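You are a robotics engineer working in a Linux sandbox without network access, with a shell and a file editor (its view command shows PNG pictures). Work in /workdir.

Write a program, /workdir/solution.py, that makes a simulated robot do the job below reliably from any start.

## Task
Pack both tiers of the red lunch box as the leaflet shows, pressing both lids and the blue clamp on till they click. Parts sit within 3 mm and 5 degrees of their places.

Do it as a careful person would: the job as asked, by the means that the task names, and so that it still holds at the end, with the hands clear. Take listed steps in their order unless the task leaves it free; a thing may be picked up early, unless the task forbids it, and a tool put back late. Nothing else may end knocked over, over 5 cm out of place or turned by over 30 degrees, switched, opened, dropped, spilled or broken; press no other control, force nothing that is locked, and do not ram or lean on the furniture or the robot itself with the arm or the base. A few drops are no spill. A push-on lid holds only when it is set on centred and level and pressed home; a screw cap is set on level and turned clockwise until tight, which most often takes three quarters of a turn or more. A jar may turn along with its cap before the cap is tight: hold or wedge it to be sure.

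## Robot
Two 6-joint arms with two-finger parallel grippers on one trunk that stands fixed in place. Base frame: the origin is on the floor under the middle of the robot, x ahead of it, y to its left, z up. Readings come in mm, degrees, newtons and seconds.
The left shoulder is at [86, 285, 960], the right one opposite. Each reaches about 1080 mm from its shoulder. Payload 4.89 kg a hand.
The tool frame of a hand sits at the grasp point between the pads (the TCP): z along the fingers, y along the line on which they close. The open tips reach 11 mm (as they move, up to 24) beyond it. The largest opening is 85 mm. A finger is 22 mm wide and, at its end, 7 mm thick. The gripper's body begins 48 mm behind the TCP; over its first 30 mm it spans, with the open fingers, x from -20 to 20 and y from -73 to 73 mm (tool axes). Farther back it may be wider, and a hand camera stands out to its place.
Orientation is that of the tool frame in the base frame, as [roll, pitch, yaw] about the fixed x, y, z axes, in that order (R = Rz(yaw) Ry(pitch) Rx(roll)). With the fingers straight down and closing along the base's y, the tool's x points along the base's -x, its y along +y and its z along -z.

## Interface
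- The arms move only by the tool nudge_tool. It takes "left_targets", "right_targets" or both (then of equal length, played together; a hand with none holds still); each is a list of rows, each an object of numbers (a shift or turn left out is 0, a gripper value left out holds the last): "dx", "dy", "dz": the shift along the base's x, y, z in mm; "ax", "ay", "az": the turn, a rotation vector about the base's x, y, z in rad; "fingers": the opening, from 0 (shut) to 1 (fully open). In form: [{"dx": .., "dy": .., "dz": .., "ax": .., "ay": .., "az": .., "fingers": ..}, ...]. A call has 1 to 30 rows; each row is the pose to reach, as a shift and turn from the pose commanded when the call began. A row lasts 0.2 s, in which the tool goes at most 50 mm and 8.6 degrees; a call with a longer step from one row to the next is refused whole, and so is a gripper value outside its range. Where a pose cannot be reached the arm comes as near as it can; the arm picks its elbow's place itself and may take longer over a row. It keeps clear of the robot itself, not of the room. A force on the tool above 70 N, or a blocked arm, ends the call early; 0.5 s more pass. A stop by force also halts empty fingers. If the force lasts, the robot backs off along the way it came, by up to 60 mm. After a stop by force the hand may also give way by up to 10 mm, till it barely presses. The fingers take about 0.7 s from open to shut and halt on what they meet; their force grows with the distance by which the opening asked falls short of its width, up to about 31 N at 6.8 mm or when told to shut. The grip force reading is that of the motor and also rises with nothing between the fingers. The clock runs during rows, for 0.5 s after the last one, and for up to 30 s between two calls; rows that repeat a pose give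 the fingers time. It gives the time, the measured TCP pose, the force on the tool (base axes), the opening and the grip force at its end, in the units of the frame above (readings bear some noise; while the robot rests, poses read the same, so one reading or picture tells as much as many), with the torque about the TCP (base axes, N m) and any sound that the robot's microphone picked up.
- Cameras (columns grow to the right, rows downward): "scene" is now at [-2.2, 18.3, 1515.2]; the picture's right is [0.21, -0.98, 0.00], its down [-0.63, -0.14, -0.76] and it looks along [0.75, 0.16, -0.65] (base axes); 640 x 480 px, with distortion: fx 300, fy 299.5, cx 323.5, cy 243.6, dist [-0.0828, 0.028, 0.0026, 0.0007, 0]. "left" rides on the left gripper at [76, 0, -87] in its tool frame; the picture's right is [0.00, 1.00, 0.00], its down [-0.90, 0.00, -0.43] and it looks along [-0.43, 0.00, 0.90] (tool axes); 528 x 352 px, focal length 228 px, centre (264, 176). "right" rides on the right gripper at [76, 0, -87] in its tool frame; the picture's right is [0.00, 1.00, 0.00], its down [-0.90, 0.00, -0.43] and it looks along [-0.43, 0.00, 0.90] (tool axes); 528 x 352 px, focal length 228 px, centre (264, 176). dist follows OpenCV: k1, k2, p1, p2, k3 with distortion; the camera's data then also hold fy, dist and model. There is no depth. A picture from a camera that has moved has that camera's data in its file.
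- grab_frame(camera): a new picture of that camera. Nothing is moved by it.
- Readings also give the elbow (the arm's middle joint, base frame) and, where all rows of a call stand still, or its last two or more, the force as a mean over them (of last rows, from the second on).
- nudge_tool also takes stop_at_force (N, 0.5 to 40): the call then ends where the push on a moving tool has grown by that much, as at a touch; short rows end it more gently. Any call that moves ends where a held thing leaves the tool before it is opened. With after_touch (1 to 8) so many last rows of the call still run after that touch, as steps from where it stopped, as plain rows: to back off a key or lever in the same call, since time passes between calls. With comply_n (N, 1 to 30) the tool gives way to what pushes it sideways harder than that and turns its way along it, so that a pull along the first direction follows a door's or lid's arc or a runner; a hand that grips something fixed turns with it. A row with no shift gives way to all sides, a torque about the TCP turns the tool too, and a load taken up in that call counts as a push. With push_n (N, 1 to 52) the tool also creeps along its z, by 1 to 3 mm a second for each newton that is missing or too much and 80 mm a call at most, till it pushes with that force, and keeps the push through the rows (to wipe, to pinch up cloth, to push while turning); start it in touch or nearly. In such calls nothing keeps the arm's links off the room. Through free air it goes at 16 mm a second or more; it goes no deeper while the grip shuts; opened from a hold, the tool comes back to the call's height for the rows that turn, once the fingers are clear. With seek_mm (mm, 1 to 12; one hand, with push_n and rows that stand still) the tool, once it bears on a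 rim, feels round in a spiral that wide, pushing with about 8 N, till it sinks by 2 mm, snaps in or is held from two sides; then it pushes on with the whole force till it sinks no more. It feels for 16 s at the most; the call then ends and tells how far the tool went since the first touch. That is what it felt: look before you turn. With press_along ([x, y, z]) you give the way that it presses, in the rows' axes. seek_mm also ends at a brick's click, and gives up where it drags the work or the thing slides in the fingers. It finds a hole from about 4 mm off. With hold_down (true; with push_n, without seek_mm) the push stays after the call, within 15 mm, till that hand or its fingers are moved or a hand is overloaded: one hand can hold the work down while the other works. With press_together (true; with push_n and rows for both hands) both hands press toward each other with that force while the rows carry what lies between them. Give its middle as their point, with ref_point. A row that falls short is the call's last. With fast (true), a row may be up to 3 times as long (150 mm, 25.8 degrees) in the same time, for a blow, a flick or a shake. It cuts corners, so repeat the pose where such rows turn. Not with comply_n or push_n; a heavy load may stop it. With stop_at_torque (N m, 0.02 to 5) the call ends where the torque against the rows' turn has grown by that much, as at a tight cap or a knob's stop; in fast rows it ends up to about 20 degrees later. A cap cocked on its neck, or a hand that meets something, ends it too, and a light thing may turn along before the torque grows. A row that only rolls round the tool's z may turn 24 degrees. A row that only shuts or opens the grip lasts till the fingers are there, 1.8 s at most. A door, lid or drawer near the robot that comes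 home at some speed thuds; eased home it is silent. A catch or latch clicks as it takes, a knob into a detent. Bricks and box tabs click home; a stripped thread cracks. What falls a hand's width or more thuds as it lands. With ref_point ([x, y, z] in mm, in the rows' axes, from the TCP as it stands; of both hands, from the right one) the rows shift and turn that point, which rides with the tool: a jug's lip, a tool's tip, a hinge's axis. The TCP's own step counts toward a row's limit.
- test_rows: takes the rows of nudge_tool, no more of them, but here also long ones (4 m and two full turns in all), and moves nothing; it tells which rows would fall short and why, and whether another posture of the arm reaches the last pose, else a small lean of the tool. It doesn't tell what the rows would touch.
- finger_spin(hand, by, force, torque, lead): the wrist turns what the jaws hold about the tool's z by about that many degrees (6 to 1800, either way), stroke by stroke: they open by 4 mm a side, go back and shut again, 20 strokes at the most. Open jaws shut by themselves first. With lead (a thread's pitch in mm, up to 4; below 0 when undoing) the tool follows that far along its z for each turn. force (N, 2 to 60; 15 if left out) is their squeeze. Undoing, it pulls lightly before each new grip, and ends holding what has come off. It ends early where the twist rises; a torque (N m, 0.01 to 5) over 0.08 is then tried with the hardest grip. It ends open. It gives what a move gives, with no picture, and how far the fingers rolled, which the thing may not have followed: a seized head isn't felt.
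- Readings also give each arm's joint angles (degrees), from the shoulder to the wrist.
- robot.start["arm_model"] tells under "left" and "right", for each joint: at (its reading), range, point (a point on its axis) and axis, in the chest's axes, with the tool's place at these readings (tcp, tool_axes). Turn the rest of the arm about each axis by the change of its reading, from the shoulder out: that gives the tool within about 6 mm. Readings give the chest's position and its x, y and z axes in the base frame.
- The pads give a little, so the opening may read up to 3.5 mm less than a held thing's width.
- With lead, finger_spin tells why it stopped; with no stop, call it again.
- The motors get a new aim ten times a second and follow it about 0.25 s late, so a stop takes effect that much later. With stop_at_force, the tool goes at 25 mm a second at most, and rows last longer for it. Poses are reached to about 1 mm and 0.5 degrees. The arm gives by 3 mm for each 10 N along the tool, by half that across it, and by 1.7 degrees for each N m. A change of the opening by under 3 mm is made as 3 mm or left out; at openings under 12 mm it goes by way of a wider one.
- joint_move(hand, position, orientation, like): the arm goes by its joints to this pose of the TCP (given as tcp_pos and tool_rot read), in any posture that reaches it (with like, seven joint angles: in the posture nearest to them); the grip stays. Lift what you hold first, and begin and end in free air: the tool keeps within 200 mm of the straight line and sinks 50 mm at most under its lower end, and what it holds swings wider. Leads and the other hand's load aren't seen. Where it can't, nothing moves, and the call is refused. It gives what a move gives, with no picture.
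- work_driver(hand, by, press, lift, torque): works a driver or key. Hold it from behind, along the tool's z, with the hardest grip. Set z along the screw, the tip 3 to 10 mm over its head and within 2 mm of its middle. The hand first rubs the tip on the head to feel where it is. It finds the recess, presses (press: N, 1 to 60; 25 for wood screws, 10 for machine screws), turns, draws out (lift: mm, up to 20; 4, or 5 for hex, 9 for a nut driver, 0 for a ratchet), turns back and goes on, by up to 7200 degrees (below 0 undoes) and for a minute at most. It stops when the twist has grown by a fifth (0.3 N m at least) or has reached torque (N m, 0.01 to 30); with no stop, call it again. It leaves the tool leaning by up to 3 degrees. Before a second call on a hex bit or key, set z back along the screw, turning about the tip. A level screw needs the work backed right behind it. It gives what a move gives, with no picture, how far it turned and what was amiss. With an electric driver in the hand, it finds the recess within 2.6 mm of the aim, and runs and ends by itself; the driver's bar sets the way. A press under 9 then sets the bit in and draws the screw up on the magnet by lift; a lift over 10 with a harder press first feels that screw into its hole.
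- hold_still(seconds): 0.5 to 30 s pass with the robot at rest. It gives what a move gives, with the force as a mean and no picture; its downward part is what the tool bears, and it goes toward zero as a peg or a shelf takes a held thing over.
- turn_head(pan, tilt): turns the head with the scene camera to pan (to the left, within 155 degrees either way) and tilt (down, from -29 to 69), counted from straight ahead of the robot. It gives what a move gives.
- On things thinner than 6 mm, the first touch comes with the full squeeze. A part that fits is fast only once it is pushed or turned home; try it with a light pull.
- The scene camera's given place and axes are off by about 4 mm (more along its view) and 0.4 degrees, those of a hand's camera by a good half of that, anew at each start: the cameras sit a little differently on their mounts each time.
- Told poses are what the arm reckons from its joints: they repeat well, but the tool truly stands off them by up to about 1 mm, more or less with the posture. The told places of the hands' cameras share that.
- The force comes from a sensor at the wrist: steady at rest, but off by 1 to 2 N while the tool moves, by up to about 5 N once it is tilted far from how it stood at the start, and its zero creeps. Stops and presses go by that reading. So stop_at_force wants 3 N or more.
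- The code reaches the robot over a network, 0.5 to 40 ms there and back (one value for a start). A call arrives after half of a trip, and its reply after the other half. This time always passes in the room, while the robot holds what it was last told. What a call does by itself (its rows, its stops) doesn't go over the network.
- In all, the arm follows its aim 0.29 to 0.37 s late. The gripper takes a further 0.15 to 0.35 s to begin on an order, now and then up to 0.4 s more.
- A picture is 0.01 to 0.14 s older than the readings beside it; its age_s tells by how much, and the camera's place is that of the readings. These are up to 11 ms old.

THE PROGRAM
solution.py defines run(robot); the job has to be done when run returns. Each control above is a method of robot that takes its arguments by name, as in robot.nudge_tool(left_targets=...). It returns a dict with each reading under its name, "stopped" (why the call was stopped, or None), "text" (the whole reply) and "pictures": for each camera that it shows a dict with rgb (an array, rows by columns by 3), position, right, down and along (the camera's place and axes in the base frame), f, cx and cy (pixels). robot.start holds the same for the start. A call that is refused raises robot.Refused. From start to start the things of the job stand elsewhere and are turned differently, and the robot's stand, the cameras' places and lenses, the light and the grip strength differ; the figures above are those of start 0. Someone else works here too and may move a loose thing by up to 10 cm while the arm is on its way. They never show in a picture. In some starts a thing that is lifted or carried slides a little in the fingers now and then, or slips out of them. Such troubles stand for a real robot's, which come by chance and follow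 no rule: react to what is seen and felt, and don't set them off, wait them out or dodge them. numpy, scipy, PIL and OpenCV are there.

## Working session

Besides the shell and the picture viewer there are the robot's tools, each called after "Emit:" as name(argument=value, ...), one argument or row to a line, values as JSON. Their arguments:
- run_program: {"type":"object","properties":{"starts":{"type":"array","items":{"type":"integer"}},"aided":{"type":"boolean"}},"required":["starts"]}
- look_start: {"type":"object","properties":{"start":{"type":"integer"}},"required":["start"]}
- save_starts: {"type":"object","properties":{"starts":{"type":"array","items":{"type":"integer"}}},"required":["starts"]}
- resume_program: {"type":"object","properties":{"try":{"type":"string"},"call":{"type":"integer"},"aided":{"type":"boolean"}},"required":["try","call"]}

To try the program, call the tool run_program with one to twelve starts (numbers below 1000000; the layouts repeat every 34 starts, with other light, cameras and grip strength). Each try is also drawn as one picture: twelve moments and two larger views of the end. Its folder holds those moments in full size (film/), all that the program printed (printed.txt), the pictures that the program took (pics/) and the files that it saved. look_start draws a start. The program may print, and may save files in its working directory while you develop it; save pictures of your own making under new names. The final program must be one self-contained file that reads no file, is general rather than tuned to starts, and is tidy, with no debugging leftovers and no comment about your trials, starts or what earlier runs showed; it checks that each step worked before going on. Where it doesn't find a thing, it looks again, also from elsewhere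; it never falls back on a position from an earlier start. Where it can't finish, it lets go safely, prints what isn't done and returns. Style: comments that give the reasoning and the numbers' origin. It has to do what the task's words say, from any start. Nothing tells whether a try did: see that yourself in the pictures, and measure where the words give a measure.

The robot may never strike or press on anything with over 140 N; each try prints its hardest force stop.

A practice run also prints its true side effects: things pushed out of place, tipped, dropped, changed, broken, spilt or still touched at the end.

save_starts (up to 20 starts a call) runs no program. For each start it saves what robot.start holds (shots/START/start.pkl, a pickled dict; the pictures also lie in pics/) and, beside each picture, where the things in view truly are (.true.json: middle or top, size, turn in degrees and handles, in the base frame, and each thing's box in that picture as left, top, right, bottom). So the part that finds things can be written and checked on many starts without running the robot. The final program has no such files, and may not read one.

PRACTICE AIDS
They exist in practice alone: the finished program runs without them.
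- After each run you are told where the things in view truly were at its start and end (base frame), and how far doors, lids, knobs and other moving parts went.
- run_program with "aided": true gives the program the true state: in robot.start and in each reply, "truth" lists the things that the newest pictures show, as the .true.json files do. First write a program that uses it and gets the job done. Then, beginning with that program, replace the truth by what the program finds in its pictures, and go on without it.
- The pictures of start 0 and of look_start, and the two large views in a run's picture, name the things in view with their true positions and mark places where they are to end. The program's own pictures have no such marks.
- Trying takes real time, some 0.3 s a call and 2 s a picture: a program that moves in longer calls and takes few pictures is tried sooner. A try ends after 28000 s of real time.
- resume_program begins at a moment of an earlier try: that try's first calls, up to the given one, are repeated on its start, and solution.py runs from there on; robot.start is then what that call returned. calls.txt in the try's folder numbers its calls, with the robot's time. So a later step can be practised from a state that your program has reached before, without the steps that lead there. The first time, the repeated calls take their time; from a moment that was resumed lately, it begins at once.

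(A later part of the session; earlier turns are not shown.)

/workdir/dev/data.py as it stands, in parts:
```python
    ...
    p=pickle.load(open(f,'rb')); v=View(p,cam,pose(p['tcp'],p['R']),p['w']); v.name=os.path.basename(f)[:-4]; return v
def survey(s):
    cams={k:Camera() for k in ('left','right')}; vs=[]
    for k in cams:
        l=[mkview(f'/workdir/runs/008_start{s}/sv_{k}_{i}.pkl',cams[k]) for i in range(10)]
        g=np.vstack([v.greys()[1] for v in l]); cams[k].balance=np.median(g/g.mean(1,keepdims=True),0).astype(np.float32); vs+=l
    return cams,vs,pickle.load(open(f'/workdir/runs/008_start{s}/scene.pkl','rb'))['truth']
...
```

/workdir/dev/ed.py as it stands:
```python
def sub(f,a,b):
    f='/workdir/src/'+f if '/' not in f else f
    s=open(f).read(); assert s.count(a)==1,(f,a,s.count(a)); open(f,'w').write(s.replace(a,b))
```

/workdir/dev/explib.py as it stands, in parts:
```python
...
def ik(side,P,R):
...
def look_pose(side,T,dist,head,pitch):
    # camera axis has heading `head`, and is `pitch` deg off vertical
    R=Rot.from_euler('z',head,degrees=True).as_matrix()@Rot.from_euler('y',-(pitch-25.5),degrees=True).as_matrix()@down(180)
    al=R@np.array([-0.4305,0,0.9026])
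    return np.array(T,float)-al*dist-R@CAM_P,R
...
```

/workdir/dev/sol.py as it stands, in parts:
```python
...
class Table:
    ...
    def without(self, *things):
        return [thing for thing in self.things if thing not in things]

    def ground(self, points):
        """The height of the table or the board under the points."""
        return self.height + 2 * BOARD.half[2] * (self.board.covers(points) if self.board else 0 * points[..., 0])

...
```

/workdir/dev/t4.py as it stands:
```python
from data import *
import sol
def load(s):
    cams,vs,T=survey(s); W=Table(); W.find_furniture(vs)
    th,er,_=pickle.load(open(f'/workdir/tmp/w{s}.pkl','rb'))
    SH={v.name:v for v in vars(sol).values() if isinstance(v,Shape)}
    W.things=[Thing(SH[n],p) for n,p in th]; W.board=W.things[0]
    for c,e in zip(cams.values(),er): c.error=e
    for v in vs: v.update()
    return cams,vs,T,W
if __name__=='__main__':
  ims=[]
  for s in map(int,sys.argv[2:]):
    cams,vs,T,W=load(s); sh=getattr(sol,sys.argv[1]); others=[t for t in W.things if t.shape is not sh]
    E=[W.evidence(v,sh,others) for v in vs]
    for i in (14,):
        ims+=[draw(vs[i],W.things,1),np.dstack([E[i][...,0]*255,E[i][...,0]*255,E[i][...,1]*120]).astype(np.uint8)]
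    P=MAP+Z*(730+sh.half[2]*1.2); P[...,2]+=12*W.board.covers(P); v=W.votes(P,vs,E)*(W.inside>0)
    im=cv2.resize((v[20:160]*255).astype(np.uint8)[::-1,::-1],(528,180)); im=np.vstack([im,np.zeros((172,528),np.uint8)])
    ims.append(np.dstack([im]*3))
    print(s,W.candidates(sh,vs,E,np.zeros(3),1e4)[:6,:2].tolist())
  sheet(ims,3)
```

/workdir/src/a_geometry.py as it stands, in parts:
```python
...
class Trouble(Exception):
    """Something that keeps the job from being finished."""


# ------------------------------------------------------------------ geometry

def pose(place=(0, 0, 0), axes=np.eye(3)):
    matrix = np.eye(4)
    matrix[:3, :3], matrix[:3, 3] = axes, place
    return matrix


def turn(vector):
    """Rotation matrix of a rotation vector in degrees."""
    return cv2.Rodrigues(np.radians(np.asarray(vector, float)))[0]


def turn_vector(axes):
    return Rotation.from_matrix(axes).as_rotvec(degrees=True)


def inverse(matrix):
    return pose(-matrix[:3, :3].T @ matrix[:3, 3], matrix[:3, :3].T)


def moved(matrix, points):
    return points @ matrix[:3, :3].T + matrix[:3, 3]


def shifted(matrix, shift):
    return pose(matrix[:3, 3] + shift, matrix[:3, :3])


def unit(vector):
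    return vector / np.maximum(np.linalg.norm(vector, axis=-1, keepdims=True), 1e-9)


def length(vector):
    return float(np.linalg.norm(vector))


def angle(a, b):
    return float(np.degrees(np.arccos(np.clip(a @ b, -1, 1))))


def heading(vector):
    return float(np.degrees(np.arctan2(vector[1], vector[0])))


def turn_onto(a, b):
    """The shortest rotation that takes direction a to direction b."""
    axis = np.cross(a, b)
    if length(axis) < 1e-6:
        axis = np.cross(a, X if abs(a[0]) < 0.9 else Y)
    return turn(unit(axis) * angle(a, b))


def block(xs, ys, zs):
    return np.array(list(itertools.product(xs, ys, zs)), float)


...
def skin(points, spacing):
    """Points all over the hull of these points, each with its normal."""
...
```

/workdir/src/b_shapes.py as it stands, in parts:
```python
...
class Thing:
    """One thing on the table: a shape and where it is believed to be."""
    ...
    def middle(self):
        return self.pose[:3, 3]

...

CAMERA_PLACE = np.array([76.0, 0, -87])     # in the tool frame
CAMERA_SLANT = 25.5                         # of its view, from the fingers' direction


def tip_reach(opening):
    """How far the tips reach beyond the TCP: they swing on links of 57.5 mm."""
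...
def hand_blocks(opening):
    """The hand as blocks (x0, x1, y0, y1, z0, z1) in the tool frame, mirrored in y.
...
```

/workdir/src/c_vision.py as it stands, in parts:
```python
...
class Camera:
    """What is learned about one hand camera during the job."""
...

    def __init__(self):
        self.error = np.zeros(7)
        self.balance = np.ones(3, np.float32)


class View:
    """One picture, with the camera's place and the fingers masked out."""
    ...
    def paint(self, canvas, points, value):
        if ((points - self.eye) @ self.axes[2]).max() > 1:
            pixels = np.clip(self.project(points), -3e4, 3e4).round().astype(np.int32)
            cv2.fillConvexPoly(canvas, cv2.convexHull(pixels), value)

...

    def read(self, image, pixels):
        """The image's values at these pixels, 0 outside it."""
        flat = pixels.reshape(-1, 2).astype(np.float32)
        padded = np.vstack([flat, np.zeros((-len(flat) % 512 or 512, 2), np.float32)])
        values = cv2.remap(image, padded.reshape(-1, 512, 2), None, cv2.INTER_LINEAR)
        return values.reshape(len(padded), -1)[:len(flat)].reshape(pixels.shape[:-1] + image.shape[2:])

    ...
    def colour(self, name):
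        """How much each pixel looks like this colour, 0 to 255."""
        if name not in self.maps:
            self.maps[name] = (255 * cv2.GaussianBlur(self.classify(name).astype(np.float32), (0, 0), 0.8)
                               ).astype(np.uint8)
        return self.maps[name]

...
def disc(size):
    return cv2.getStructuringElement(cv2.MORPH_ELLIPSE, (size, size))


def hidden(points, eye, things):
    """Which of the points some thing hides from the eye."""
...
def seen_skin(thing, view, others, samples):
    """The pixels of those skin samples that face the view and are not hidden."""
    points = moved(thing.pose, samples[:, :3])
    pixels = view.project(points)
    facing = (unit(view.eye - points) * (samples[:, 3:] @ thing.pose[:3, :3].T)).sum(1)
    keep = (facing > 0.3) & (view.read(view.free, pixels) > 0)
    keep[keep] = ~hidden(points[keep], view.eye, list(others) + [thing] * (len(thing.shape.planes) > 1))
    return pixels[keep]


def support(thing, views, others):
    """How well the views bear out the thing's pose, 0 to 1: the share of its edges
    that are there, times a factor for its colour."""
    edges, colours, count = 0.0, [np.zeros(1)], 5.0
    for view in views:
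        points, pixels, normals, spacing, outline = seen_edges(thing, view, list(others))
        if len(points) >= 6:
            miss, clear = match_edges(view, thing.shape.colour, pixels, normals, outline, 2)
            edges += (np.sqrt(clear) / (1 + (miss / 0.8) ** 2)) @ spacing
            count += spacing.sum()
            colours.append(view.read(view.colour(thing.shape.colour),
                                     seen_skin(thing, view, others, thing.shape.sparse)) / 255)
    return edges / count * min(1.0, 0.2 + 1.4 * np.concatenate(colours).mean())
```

```bash
cd /workdir && cat > src/e_arm.py <<'E'


# ---------------------------------------------------------------------- arms

FULL_STRETCH = 808      # upper arm and forearm are 425 and 392 long; the elbow stays a little bent
ROOMY = 18              # clearance that is enough for travelling
OPEN = 85


def posture(sign, tools):
    """For tool poses: the arm's stretch, its last joint's angle, and points along its
    wrist and forearm.  The lengths are those of the robot's arm model."""
    shoulder = np.array([60, 420 * sign, 960])
    fingers, thumb = tools[..., :3, 2], tools[..., :3, 0]
    wrist = tools[..., :3, 3] - 242 * fingers - shoulder
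    radius = np.maximum(np.hypot(wrist[..., 0], wrist[..., 1]), 135)
    swing = np.arctan2(wrist[..., 1], wrist[..., 0]) + sign * np.arcsin(134 / radius)
    aside = np.stack([-np.sin(swing), np.cos(swing), 0 * swing], -1)
    link = unit(np.cross(fingers, aside))
    joint = wrist - 100 * link
    forearm = joint + 134 * sign * aside
    roll = np.degrees(np.arctan2((thumb * np.cross(link, fingers)).sum(-1), -(thumb * link).sum(-1)))
    links = np.stack([joint, (joint + forearm) / 2] + [forearm * share for share in (1, 0.87, 0.74)], -2)
    return np.linalg.norm(forearm, axis=-1), roll, links + shoulder


def blend(a, b, step=40, winding=0):
    """Poses from a to b, each at most a step and 7.5 degrees after the last.  The turn
    is split into a lean and a turn about the vertical, so what is level at both
    ends stays level on the way."""
    lean = turn_vector(turn_onto(b[2, :3], a[2, :3]))
    yaw = heading(b[:3, :3] @ (a[:3, :3] @ turn(lean))[0]) + winding
    shift = b[:3, 3] - a[:3, 3]
    count = int(max(length(shift) / step, (abs(yaw) + length(lean)) / 7.5)) + 1
    return [pose(a[:3, 3] + t * shift, turn(Z * yaw * t) @ a[:3, :3] @ turn(lean * t))
            for t in np.arange(1, count + 1) / count]


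def block_gap(points, blocks, gap):
    """The least distance from the points to the blocks, if it is under the given gap."""
    for x0, x1, y0, y1, z0, z1 in blocks:
        x, y, z = points[:, (points[2] > z0 - gap) & (points[2] < z1 + gap)]
        apart = np.maximum.reduce([x0 - x, x - x1, y0 - y, y - y1, z0 - z, z - z1])
        gap = min(gap, apart.min(initial=gap))
    return float(gap)


@functools.lru_cache(maxsize=256)
def hand_corners(opening):
    return np.vstack([block((x0, x1), (-y1, y1), (z0, z1)) for x0, x1, _, y1, z0, z1 in hand_blocks(opening)])


def hand_gap(tool, opening, points, gap=ROOMY):
    local = moved(inverse(tool).astype(np.float32), points).T
    local[1] = np.abs(local[1])
    return block_gap(local[:, (np.abs(local[0]) < 94 + gap) & (local[1] < 85 + gap)], hand_blocks(opening), gap)


class Space:
    """The room that the table and some things leave for an arm."""

    def __init__(self, table, things):
        self.table = table
        self.middles = np.array([thing.middle for thing in things])
        self.radii = np.array([thing.shape.radius for thing in things])
        self.clouds = []
        for thing in things:
            cloud = thing.cloud()[thing.shape.skin[:, 3:] @ thing.pose[2, :3] > -0.9]
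            self.clouds.append(cloud[np.argsort(cloud[:, 2])].astype(np.float32))

    def points(self, around, radius):
        """The things' surface points near these places and not far below them."""
        apart = np.linalg.norm(self.middles[:, None] - around, axis=2).min(1) - self.radii
        lowest = around[:, 2].min() - radius
        return np.vstack([np.empty((0, 3), np.float32)]
                         + [cloud[np.searchsorted(cloud[:, 2], lowest):]
                            for cloud, near in zip(self.clouds, apart < radius + 60) if near])

    def headroom(self, points):
        return float((points[:, 2] - self.table.ground(points)).min())

    def gap(self, arm, tool, opening, enough=ROOMY):
        """The clearance of the hand and the arm, up to what is enough."""
        corners = moved(tool, hand_corners(opening))
        links = posture(arm.sign, tool)[2]
        thick = 62      # the wrist's housings reach this far from their axes
        gap = min(enough, self.headroom(corners), self.headroom(links) - thick)
        if gap > 0:
            near = self.points(links, thick + gap)
            gap = min([gap] + [np.linalg.norm(near - link, axis=1).min(initial=1e3) - thick for link in links])
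        return hand_gap(tool, opening, self.points(corners, gap), gap) if gap > 0 else gap

    def load_gap(self, shape, place, enough=ROOMY):
        """The clearance of a part's bounding block."""
        corners = moved(place, shape.corners)
        local = moved(inverse(place), self.points(corners, enough)).T
        return block_gap(local, [np.c_[-shape.half, shape.half].ravel()], min(enough, self.headroom(corners)))


class Arm:
    """One arm with its gripper and camera, and the part that it holds."""

    def __init__(self, robot, side, table):
        self.robot, self.side, self.table = robot, side, table
        self.sign = 1 if side == 'left' else -1
        self.load, self.hold = None, None       # the held part, and its pose in the tool frame
        self.read(robot.start)
        self.aim = self.tool
        self.camera = Camera(robot.start['pictures'][side], self.tool)
        self.parking = pose((450, 560 * self.sign, 1050), turn(Y * 180))

    def read(self, reply):
        def value(name):
            return np.array(reply[f'{self.side}_{name}'], float)

        self.tool = pose(value('tcp_pos'), Rotation.from_euler('xyz', value('tool_rot'), degrees=True).as_matrix())
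        self.force, self.torque, self.opening = value('contact_force'), value('ft_torque'), float(value('width'))
        self.clicked = any(sound in str(reply.get('heard')) for sound in ('snap', 'click'))
        if self.load:
            self.load.pose = self.tool @ self.hold

    def space(self):
        return Space(self.table, self.table.without(self.load))

    def strain(self, tools):
        """A cost for leaning and for nearing the arm's limits; infinite beyond them."""
        stretch, roll, _ = posture(self.sign, tools)
        lean = np.degrees(np.arccos(np.clip(-tools[..., 2, 2], -1, 1)))
        cost = (lean / 20) ** 2 + np.maximum(stretch - 780, 0) / 20 + np.maximum(np.abs(roll) - 120, 0) / 40
        return np.where((stretch < FULL_STRETCH) & (np.abs(roll) < 165) & (lean < 63), cost, np.inf)

    # ---- moving

    def play(self, poses, opening=None, pressing=False, **options):
        """Goes through the poses and comes to rest; returns whether a force stopped it.
        Unless the tool is pressing, the next move counts from where it is measured."""
        for first in range(0, len(poses), 20):      # 20 rows stay under half a turn
            rows = []
            for target in poses[first:first + 20]:
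                values = np.r_[target[:3, 3] - self.aim[:3, 3],
                               np.radians(turn_vector(target[:3, :3] @ self.aim[:3, :3].T))]
                rows.append(dict(zip(('dx', 'dy', 'dz', 'ax', 'ay', 'az'), values.tolist())))
                if opening is not None:
                    rows[-1]['fingers'] = float(np.clip((opening - 0.4) / OPEN, 0, 1))
            reply = self.robot.nudge_tool(**{f'{self.side}_targets': rows + rows[-1:]}, **options)
            self.read(reply)
            stopped = reply['stopped'] or ''
            self.aim = target if pressing and not stopped else self.tool
            if 'force' in stopped and 'stop_at_force' in options:
                return True
            if stopped and opening is None:
                raise Mishap(f'the {self.side} arm was {stopped}')
        if not pressing and length(self.tool[:3, 3] - target[:3, 3]) > 6:
            raise Mishap(f'the {self.side} arm fell short')
        return False

    def go(self, target, step=25, **options):
        """Moves straight, so many mm in a row."""
        return self.play(blend(self.aim, target, step), **options)

    def rise(self, height):
        self.play(self.within_reach(blend(self.aim, shifted(self.aim, Z * height), 15)))

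    def set_fingers(self, opening):
        if abs(opening - self.opening) > 1:
            self.play([self.aim] * 3, opening)

    def within_reach(self, poses):
        """The poses, drawn in toward the shoulder where they are too far."""
        poses = np.array(poses)
        for _ in range(4):
            stretch, _, links = posture(self.sign, poses)
            inward = unit((links[:, -1] - links[:, -2]) * (1, 1, 0))
            poses[:, :3, 3] += inward * np.maximum(stretch - FULL_STRETCH, 0)[:, None]
        return list(poses)

    def clearance(self, space, tool):
        gap = space.gap(self, tool, round(self.opening))
        return min(gap, space.load_gap(self.load.shape, tool @ self.hold)) if self.load else gap

    def travel(self, target):
        """Goes up, across and down, as low as there is room, turning the way that
        the wrist's last joint allows."""
        space, start = self.space(), self.aim
        tight = min(self.clearance(space, start), self.clearance(space, target), 8) - 1
        for level in np.arange(min(start[2, 3], target[2, 3]), 1200, 25):
            ends = [shifted(end, Z * max(level - end[2, 3], 0)) for end in (start, target)]
            for winding in (0, -360, 360):
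                across = self.within_reach(ends[:1] + blend(*ends, 40, winding))
                roll = posture(self.sign, np.array(across))[1]
                if np.abs(np.diff(roll)).max() > 90 or np.abs(roll).max() > 173:
                    continue
                up, down = (self.within_reach(blend(*pair)) for pair in ((start, ends[0]), (ends[1], target)))
                if (all(self.clearance(space, tool) >= ROOMY for tool in across)
                        and all(self.clearance(space, tool) > tight for tool in up + down)):
                    self.play(up + across + down)
                    return
        raise Mishap(f'the {self.side} arm has no free way')

    def park(self):
        if length(self.tool[:3, 3] - self.parking[:3, 3]) > 10:
            self.travel(self.parking)

    # ---- looking

    def look(self):
        """A picture from where the hand is."""
        picture = self.robot.grab_frame(camera=self.side)['pictures'][self.side]
        return View(picture, self.camera, self.tool, self.opening)

    def viewpoint(self, eye, course, slant, ray=Z):
        """The tool pose in which a ray of the camera starts at the eye, and runs with this
        heading at this angle from straight down."""
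        ray = self.camera.mount[:3, :3] @ ray
        axes = turn(Z * course) @ turn(Y * (180 - slant)) @ turn_onto(ray, Z)
        return pose(eye - axes @ self.camera.mount[:3, 3], axes)

    def viewpoints(self, thing, count, distance):
        """Tool poses from which much of the thing shows, from different sides."""
        space, others = self.space(), self.table.without(thing, self.load)
        # Straight ahead over or between the fingers, or past the side of a big load.
        rays = [(0, -0.18, 1), (0, 0.1, 1)]
        if self.load and self.load.shape.form == 'flat':
            rays += [(-0.65, -0.2, 1), (0.65, -0.2, 1)]
        options = []
        for course, slant, ray in itertools.product(range(0, 360, 30), (22, 34, 46), unit(np.array(rays))):
            sight = turn(Z * course) @ turn(Y * -slant) @ -Z
            tool = self.viewpoint(thing.middle - distance * sight, course, slant, ray)
            strain = float(self.strain(tool))
            if strain < 9 and self.clearance(space, tool) >= ROOMY:
                view = View(self.camera.imagine(tool), self.camera, tool, self.opening)
                load = [Thing(self.load.shape, tool @ self.hold)] if self.load else []
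                seen = seen_skin(thing, view, others + load, thing.shape.sparse)[1]
                options.append((tool, sight, seen, strain, float(posture(self.sign, tool)[1])))
        chosen, roll = [], posture(self.sign, self.tool)[1]

        def worth(option):
            _, sight, seen, strain, its_roll = option
            new = seen & ~np.any([other[2] for other in chosen] + [~seen], axis=0)
            apart = min([1.0] + [angle(sight, other[1]) / 50 for other in chosen])
            return (new.sum() + seen.sum() * apart) / (1 + strain / 20 + abs(its_roll - roll) / 1500)

        while options and len(chosen) < count:
            chosen.append(options.pop(int(np.argmax([worth(option) for option in options]))))
        return [option[0] for option in sorted(chosen, key=lambda option: abs(option[4] - roll))]

    def look_at(self, thing, count=2, farther=0):
        """Pictures of the thing from several sides, from where it fills a fifth or more of their height."""
        if not self.load:
            self.set_fingers(OPEN)
        views = []
        for extra in (0, 50, 100):
            for tool in self.viewpoints(thing, count - len(views), 150 + thing.shape.radius + farther + extra):
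                self.travel(tool)
                views.append(self.look())
                if self.load:
                    views[-1].ignore(self.load)
            if len(views) == count:
                break
        return views
E
cd dev && python - <<'E'
from ed import sub
sub('a_geometry.py','''    """Something that keeps the job from being finished."""
''','''    """Something that keeps the job from being finished."""


class Mishap(Exception):
    """Something that spoils one move; a fresh look and another try may mend it."""
''')
sub('b_shapes.py','''CAMERA_PLACE = np.array([76.0, 0, -87])     # in the tool frame
CAMERA_SLANT = 25.5                         # of its view, from the fingers' direction


''','')
sub('c_vision.py','''    def __init__(self):
        self.error = np.zeros(7)
        self.balance = np.ones(3, np.float32)
''','''    def __init__(self, picture, tool):
        self.sample = picture
        axes = np.array([picture[key] for key in ('right', 'down', 'along')], float).T
        self.mount = inverse(tool) @ pose(picture['position'], axes)
        self.error = np.zeros(7)
        self.balance = np.ones(3, np.float32)

    def imagine(self, tool):
        """The data that a picture from this tool pose would have."""
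        return {**self.sample, **dict(zip(('right', 'down', 'along', 'position'), (tool @ self.mount)[:3].T))}
''')
sub('c_vision.py','''    def read(self, image, pixels):''','''    def ignore(self, thing):
        """Masks out a part that is in the hand."""
        cover = np.zeros_like(self.free)
        for points in thing.shape.outline:
            self.paint(cover, moved(thing.pose, points), 1)
        self.free = self.free * (1 - cv2.dilate(cover, disc(11)))

    def read(self, image, pixels):''')
sub('c_vision.py','''    """The pixels of those skin samples that face the view and are not hidden."""''','''    """The skin samples' pixels, and which of them face the view and are not hidden."""''')
sub('c_vision.py',"    return pixels[keep]\n","    return pixels, keep\n")
sub('c_vision.py','''            colours.append(view.read(view.colour(thing.shape.colour),
                                     seen_skin(thing, view, others, thing.shape.sparse)) / 255)
''','''            pixels, seen = seen_skin(thing, view, others, thing.shape.sparse)
            colours.append(view.read(view.colour(thing.shape.colour), pixels[seen]) / 255)
''')
sub('/workdir/dev/data.py',"cams={k:Camera() for k in ('left','right')}; vs=[]","cams={k:mkcam(f'/workdir/runs/008_start{s}/sv_{k}_0.pkl') for k in ('left','right')}; vs=[]")
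sub('/workdir/dev/data.py',"def survey(s):","def mkcam(f):\n    p=pickle.load(open(f,'rb')); return Camera(p,pose(p['tcp'],p['R']))\ndef survey(s):")
E
cat > t7.py <<'E'
from t4 import *
import explib
class R: pass
def fake(s,W):
    r=R(); r.start=pickle.load(open('/workdir/shots/0/start.pkl','rb')); return r,[Arm(r,k,W) for k in ('left','right')]
if __name__=='__main__':
    cams,vs,T,W=load(38); r,arms=fake(38,W); A=arms[1]
    for a in arms:
        print(posture(a.sign,a.tool)[:2],explib.ik(a.side,a.tool[:3,3],a.tool[:3,:3])['D'],r.start[a.side+'_joint angles'])
    print(A.camera.mount.round(3))
    print(A.viewpoint(np.array([700,0,1050]),30,25).round(2)); print(explib.look_pose('right',[700,0,1050],0,30,25))
    for t in W.things[2:]:
        t0=time.time(); a=arms[0] if t.middle[1]>0 else arms[1]; v=a.viewpoints(t,2,150+t.shape.radius)
        print(t.shape.name,t.middle.round(),round(time.time()-t0,2),[(round(heading(t.middle-(p@a.camera.mount)[:3,3])),round(angle(unit(t.middle-(p@a.camera.mount)[:3,3]),-Z)),round(angle(p[:3,2],-Z))) for p in v],round(heading(t.pose[:3,0])))
E
python t7.py
```

```text
(np.float64(519.1817390127133), np.float64(10.976239331778297)) 519.1817390127133 [-11.0, 3.7, 0.0, 101.2, 104.9, 90.0, -11.0]
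(np.float64(573.834360135485), np.float64(18.747696696483626)) 573.834360135485 [18.7, 10.5, 0.0, 90.8, 101.3, 90.0, 18.8]
[[-2.0000e-03 -9.0300e-01 -4.3100e-01  7.4601e+01]
 [ 1.0000e+00 -1.0000e-03 -2.0000e-03  8.2400e-01]
 [ 1.0000e-03 -4.3100e-01  9.0200e-01 -8.8399e+01]
 [ 0.0000e+00  0.0000e+00  0.0000e+00  1.0000e+00]]
[[-8.7000e-01 -5.0000e-01 -1.0000e-02  7.6424e+02]
 [-5.0000e-01  8.7000e-01 -0.0000e+00  3.6350e+01]
 [ 1.0000e-02  0.0000e+00 -1.0000e+00  9.6094e+02]
 [ 0.0000e+00  0.0000e+00  0.0000e+00  1.0000e+00]]
(array([765.15793062,  37.61894878, 962.340096  ]), array([[-8.65992428e-01, -5.00000000e-01, -7.55740143e-03],
       [-4.99980962e-01,  8.66025404e-01, -4.36326775e-03],
       [ 8.72653550e-03,  1.21391324e-16, -9.99961923e-01]]))
lunch box [757.  76. 753.] 0.11 [(0, 34, 3), (-150, 34, 3)] 90
red lid [912. 492. 741.] 0.08 [(-30, 22, 7), (90, 34, 3)] 134
upper tier [828. 297. 753.] 0.1 [(-60, 34, 3), (120, 34, 19)] 12
white lid [697. 574. 741.] 0.09 [(-30, 34, 3), (120, 46, 15)] 64
clamp [961. 301. 787.] 0.05 [(-60, 46, 15), (60, 46, 15)] 97
divider [644. 266. 748.] 0.1 [(30, 46, 15), (120, 34, 3)] 58
salad cup [ 757. -176.  756.] 0.1 [(-30, 46, 15), (90, 46, 15)] -3
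stew cup [ 809. -365.  751.] 0.09 [(0, 46, 15), (-90, 34, 3)] -16
omelette slice [ 667. -268.  755.] 0.09 [(-30, 46, 15), (60, 46, 15)] 21
omelette slice [591.  37. 743.] 0.08 [(-30, 46, 15), (-150, 46, 15)] 68
toast finger [ 743. -367.  749.] 0.09 [(-60, 34, 3), (-150, 46, 15)] 73
toast finger [ 615. -138.  747.] 0.08 [(30, 46, 15), (-90, 46, 15)] 121
rice roll [ 956. -256.  753.] 0.05 [(-60, 46, 15), (60, 46, 15)] 1
rice roll [ 601. -383.  746.] 0.09 [(-90, 46, 15), (60, 46, 15)] 150
rice roll [589. -31. 759.] 0.09 [(120, 46, 15), (-120, 46, 15)] 5
tomato [ 922. -324.  753.] 0.07 [(-30, 22, 7), (90, 46, 15)] 3
tomato [868.  41. 741.] 0.07 [(-30, 34, 19), (60, 46, 31)] 5
sausage [ 781. -100.  751.] 0.08 [(-30, 34, 3), (120, 46, 15)] 56
sausage [923. 122. 739.] 0.06 [(-60, 34, 3), (60, 46, 15)] 9
broccoli [ 884. -214.  754.] 0.08 [(-60, 34, 3), (120, 46, 15)] -3
broccoli [843. -23. 742.] 0.07 [(-30, 34, 3), (120, 46, 15)] -2
```

```bash
cd /workdir/dev && cat > t8.py <<'E'
from data import *
np.set_printoptions(suppress=True,linewidth=200)
nom=np.array([[0,-.9026,-.4305],[1,0,0],[0,-.4305,.9026]])
for s in range(34,46):
    er=pickle.load(open(f'/workdir/tmp/w{s}.pkl','rb'))[1]
    for k,e in zip(('left','right'),er):
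        ms=[mkcam(f'/workdir/runs/008_start{s}/sv_{k}_{i}.pkl').mount for i in range(10)]
        m=np.mean(ms,0); sd=np.std(ms,0)[:3,3]
        true=m[:3,3]+m[:3,:3]@e[3:6]; Rt=m[:3,:3]@turn(e[:3]).T
        print(s,k[0],'told',m[:3,3].round(1),sd.round(1),turn_vector(m[:3,:3]@nom.T).round(2),'cal',true.round(1),turn_vector(Rt@nom.T).round(2),'f',pickle.load(open(f'/workdir/runs/008_start{s}/sv_{k}_0.pkl','rb'))['f'])
E
python t8.py
```

```text
34 l told [ 75.8  -0.  -87.2] [0.2 0.2 0.1] [-0.    0.02  0.  ] cal [ 75.3  -0.9 -85.8] [ 0.16  0.14 -0.31] f 228.0
34 r told [ 75.5   0.4 -88. ] [0.8 0.6 0.2] [ 0.01  0.01 -0.  ] cal [ 75.3   1.2 -90.4] [-0.19 -0.22  0.12] f 228.0
35 l told [ 75.8   0.2 -87.1] [0.2 0.2 0.1] [ 0.01  0.03 -0.08] cal [ 78.2   0.8 -89.1] [ 0.08 -0.06 -0.19] f 228.0
35 r told [ 75.3  -0.  -87.9] [0.4 0.7 0.1] [-0.03  0.04 -0.08] cal [ 77.9  -0.2 -91.5] [ 0.31  0.06 -0.17] f 228.0
36 l told [ 75.6   0.  -87. ] [0.2 0.2 0.1] [-0.03 -0.01  0.01] cal [ 76.8   1.5 -87.1] [-0.13  0.04 -0.22] f 228.0
36 r told [ 76.1  -0.4 -88.3] [0.8 0.7 0.1] [-0.04 -0.04  0.02] cal [ 75.9  -0.1 -86.1] [ 0.21 -0.09  0.16] f 228.0
37 l told [ 75.6  -0.1 -87.1] [0.2 0.2 0.2] [-0.04 -0.02  0.02] cal [ 77.5   0.3 -87. ] [ 0.03  0.14 -0.08] f 228.0
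37 r told [ 76.2  -0.2 -88.2] [0.6 1.  0.2] [-0.05 -0.02  0.04] cal [ 73.9   2.3 -82.9] [0.01 0.35 0.08] f 228.0
38 l told [ 75.7   0.  -87.1] [0.1 0.2 0.1] [ 0.   -0.01 -0.01] cal [ 72.8  -0.1 -86.7] [-0.34  0.03  0.  ] f 228.0
38 r told [ 75.1  -0.  -87.9] [0.6 0.9 0.2] [ 0.   -0.02 -0.01] cal [ 72.4  -2.2 -86.4] [ 0.07 -0.01  0.2 ] f 228.0
39 l told [ 77.1  -0.1 -86.4] [0.1 0.2 0.1] [ 0.04 -0.01 -0.06] cal [ 70.8   3.2 -84.2] [ 0.24  0.19 -0.01] f 228.0
39 r told [ 75.8   0.6 -88.1] [0.9 0.6 0.2] [ 0.02 -0.01 -0.05] cal [ 75.2   0.5 -88.3] [ 0.03  0.24 -0.15] f 228.0
40 l told [ 75.6   0.1 -87. ] [0.2 0.2 0.1] [ 0.02  0.01 -0.07] cal [ 78.7   1.5 -89.8] [0.1  0.1  0.19] f 228.0
40 r told [ 75.5  -0.6 -88.2] [1.  0.5 0.2] [ 0.    0.01 -0.05] cal [ 73.6   2.  -87.4] [-0.   -0.19  0.14] f 228.0
41 l told [ 75.7  -0.  -86.9] [0.2 0.1 0.1] [ 0.01  0.   -0.06] cal [ 79.   -3.4 -92. ] [-0.09 -0.1  -0.14] f 228.0
41 r told [ 75.4   0.2 -87.8] [0.5 0.6 0.2] [ 0.01 -0.03 -0.06] cal [ 74.1   0.4 -85.9] [ 0.11  0.1  -0.07] f 228.0
42 l told [ 75.8  -0.1 -87. ] [0.2 0.1 0.1] [ 0.02 -0.01  0.07] cal [ 74.4  -0.1 -88.3] [ 0.2  -0.31 -0.05] f 228.0
42 r told [ 75.7   0.3 -87.8] [0.7 0.4 0.2] [ 0.01 -0.01  0.04] cal [ 75.8   0.9 -90.7] [-0.01  0.13  0.19] f 228.0
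43 l told [ 75.6   0.1 -87.1] [0.1 0.2 0.1] [-0.    0.03 -0.02] cal [ 77.7  -2.  -91.7] [0.12 0.06 0.18] f 228.0
43 r told [ 75.6  -0.4 -88.1] [0.7 0.5 0.1] [-0.    0.03 -0.04] cal [ 74.6   1.5 -89.5] [ 0.16  0.   -0.04] f 228.0
44 l told [ 75.7  -0.  -87. ] [0.1 0.2 0.1] [ 0.    0.02 -0.02] cal [ 72.6   3.3 -85.3] [-0.21  0.    0.13] f 228.0
44 r told [ 76.1   0.2 -88.1] [0.5 0.7 0.2] [ 0.01  0.02 -0.01] cal [ 75.8  -1.3 -85.6] [ 0.28 -0.1   0.29] f 228.0
45 l told [ 75.6   0.  -87. ] [0.1 0.2 0.1] [-0.01 -0.01 -0.04] cal [ 73.9  -0.1 -85.5] [ 0.16 -0.28 -0.22] f 228.0
45 r told [ 76.1  -0.1 -87.9] [0.4 0.6 0.2] [-0.    0.   -0.07] cal [ 74.1  -0.  -86.3] [0.03 0.14 0.18] f 228.0
```

```bash
cd /workdir/dev && cat > t8.py <<'E'
from data import *
np.set_printoptions(suppress=True,linewidth=220)
for s in (34,37,39,40):
    for k in ('left','right'):
        ps=[pickle.load(open(f'/workdir/runs/008_start{s}/sv_{k}_{i}.pkl','rb')) for i in range(10)]
        # solve position - tcp = R m + b
        A=np.vstack([np.hstack([p['R'],np.eye(3)])[:2] for p in ps]); y=np.concatenate([(np.array(p['position'])-p['tcp']-p['R']@[0,0,-87])[:2] for p in ps])
        x=np.linalg.lstsq(A[:,[0,1,3,4]],y,rcond=None)[0]
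        print(s,k,x.round(2),' | '.join(' '.join(f'{v:.1f}' for v in np.array(p['position'])-p['tcp']-p['R']@[75.7,0,-87]) for p in ps))
print(ps[0].keys(),ps[0]['position'],ps[0]['right'])
E
python t8.py
```

```text
34 left [75.76  0.03 -0.15 -0.12] -0.4 -0.2 0.1 | 0.1 -0.2 0.1 | 0.0 -0.1 0.0 | -0.1 -0.2 0.2 | -0.3 -0.3 0.2 | -0.4 0.1 0.1 | -0.1 0.1 0.2 | -0.2 -0.2 0.2 | 0.0 -0.0 0.1 | -0.2 -0.0 0.2
34 right [75.66 -0.05  0.25  1.  ] 0.3 0.8 1.3 | 0.0 1.1 0.6 | 0.0 0.9 1.0 | 0.3 1.0 1.1 | 0.4 1.3 1.1 | 0.4 1.0 1.1 | 0.3 0.9 1.0 | 0.5 0.9 0.6 | 0.3 0.9 1.1 | 0.3 1.1 1.3
37 left [75.7  -0.04  0.18 -0.11] 0.5 -0.1 0.2 | 0.1 -0.3 0.6 | 0.1 -0.0 0.1 | -0.0 -0.2 -0.0 | 0.3 -0.2 0.0 | 0.3 -0.1 0.3 | 0.2 -0.0 -0.1 | 0.1 -0.0 0.1 | 0.1 -0.2 -0.1 | 0.2 -0.1 -0.1
37 right [75.69 -0.05 -1.3  -0.2 ] -1.2 -0.2 1.3 | -1.3 -0.2 1.0 | -1.4 -0.0 1.1 | -1.2 -0.3 1.2 | -1.1 -0.5 1.4 | -1.4 -0.2 1.1 | -1.3 -0.3 1.2 | -1.5 -0.2 1.2 | -1.1 -0.1 0.8 | -1.3 -0.3 1.2
39 left [76.97 -0.06 -0.16 -0.08] -0.1 -1.4 -0.5 | -0.2 -1.4 -0.7 | -0.3 -1.3 -0.5 | -1.6 -0.6 -0.7 | -1.4 -0.1 -0.8 | -1.3 -0.1 -0.5 | -1.2 -0.2 -0.6 | -0.3 1.3 -0.7 | -0.4 1.3 -0.5 | -0.5 1.0 -0.8
39 right [75.74  0.08 -0.08  1.1 ] -0.0 1.3 0.9 | -0.1 0.9 1.1 | -0.1 1.3 1.0 | -0.0 1.1 0.9 | 0.2 1.0 1.3 | -0.2 1.4 1.0 | -0.3 1.5 1.0 | -0.3 1.0 0.8 | -0.3 0.7 1.0 | 0.3 1.2 1.6
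40 left [75.59  0.03 -0.01  0.23] 0.0 0.2 0.0 | -0.2 0.3 0.0 | 0.1 0.4 -0.1 | 0.1 0.1 -0.1 | 0.2 0.2 0.2 | 0.1 0.3 -0.0 | 0.3 0.3 0.1 | -0.0 0.0 -0.0 | 0.3 0.2 -0.0 | -0.3 0.1 0.1
40 right [75.67 -0.05  0.23 -1.18] 0.1 -1.0 0.9 | -0.0 -1.1 1.2 | 0.4 -1.7 1.4 | 0.1 -1.3 1.1 | -0.1 -1.2 1.3 | 0.4 -1.0 1.3 | 0.3 -1.1 1.1 | 0.4 -1.2 1.4 | 0.4 -1.2 1.3 | 0.2 -1.2 1.2
dict_keys(['position', 'right', 'down', 'along', 'f', 'cx', 'cy', 'age_s', 'rgb', 'tcp', 'R', 'truth', 'w']) [ 780.1 -441.2 1051. ] [ 1.      0.0012 -0.0002]
```

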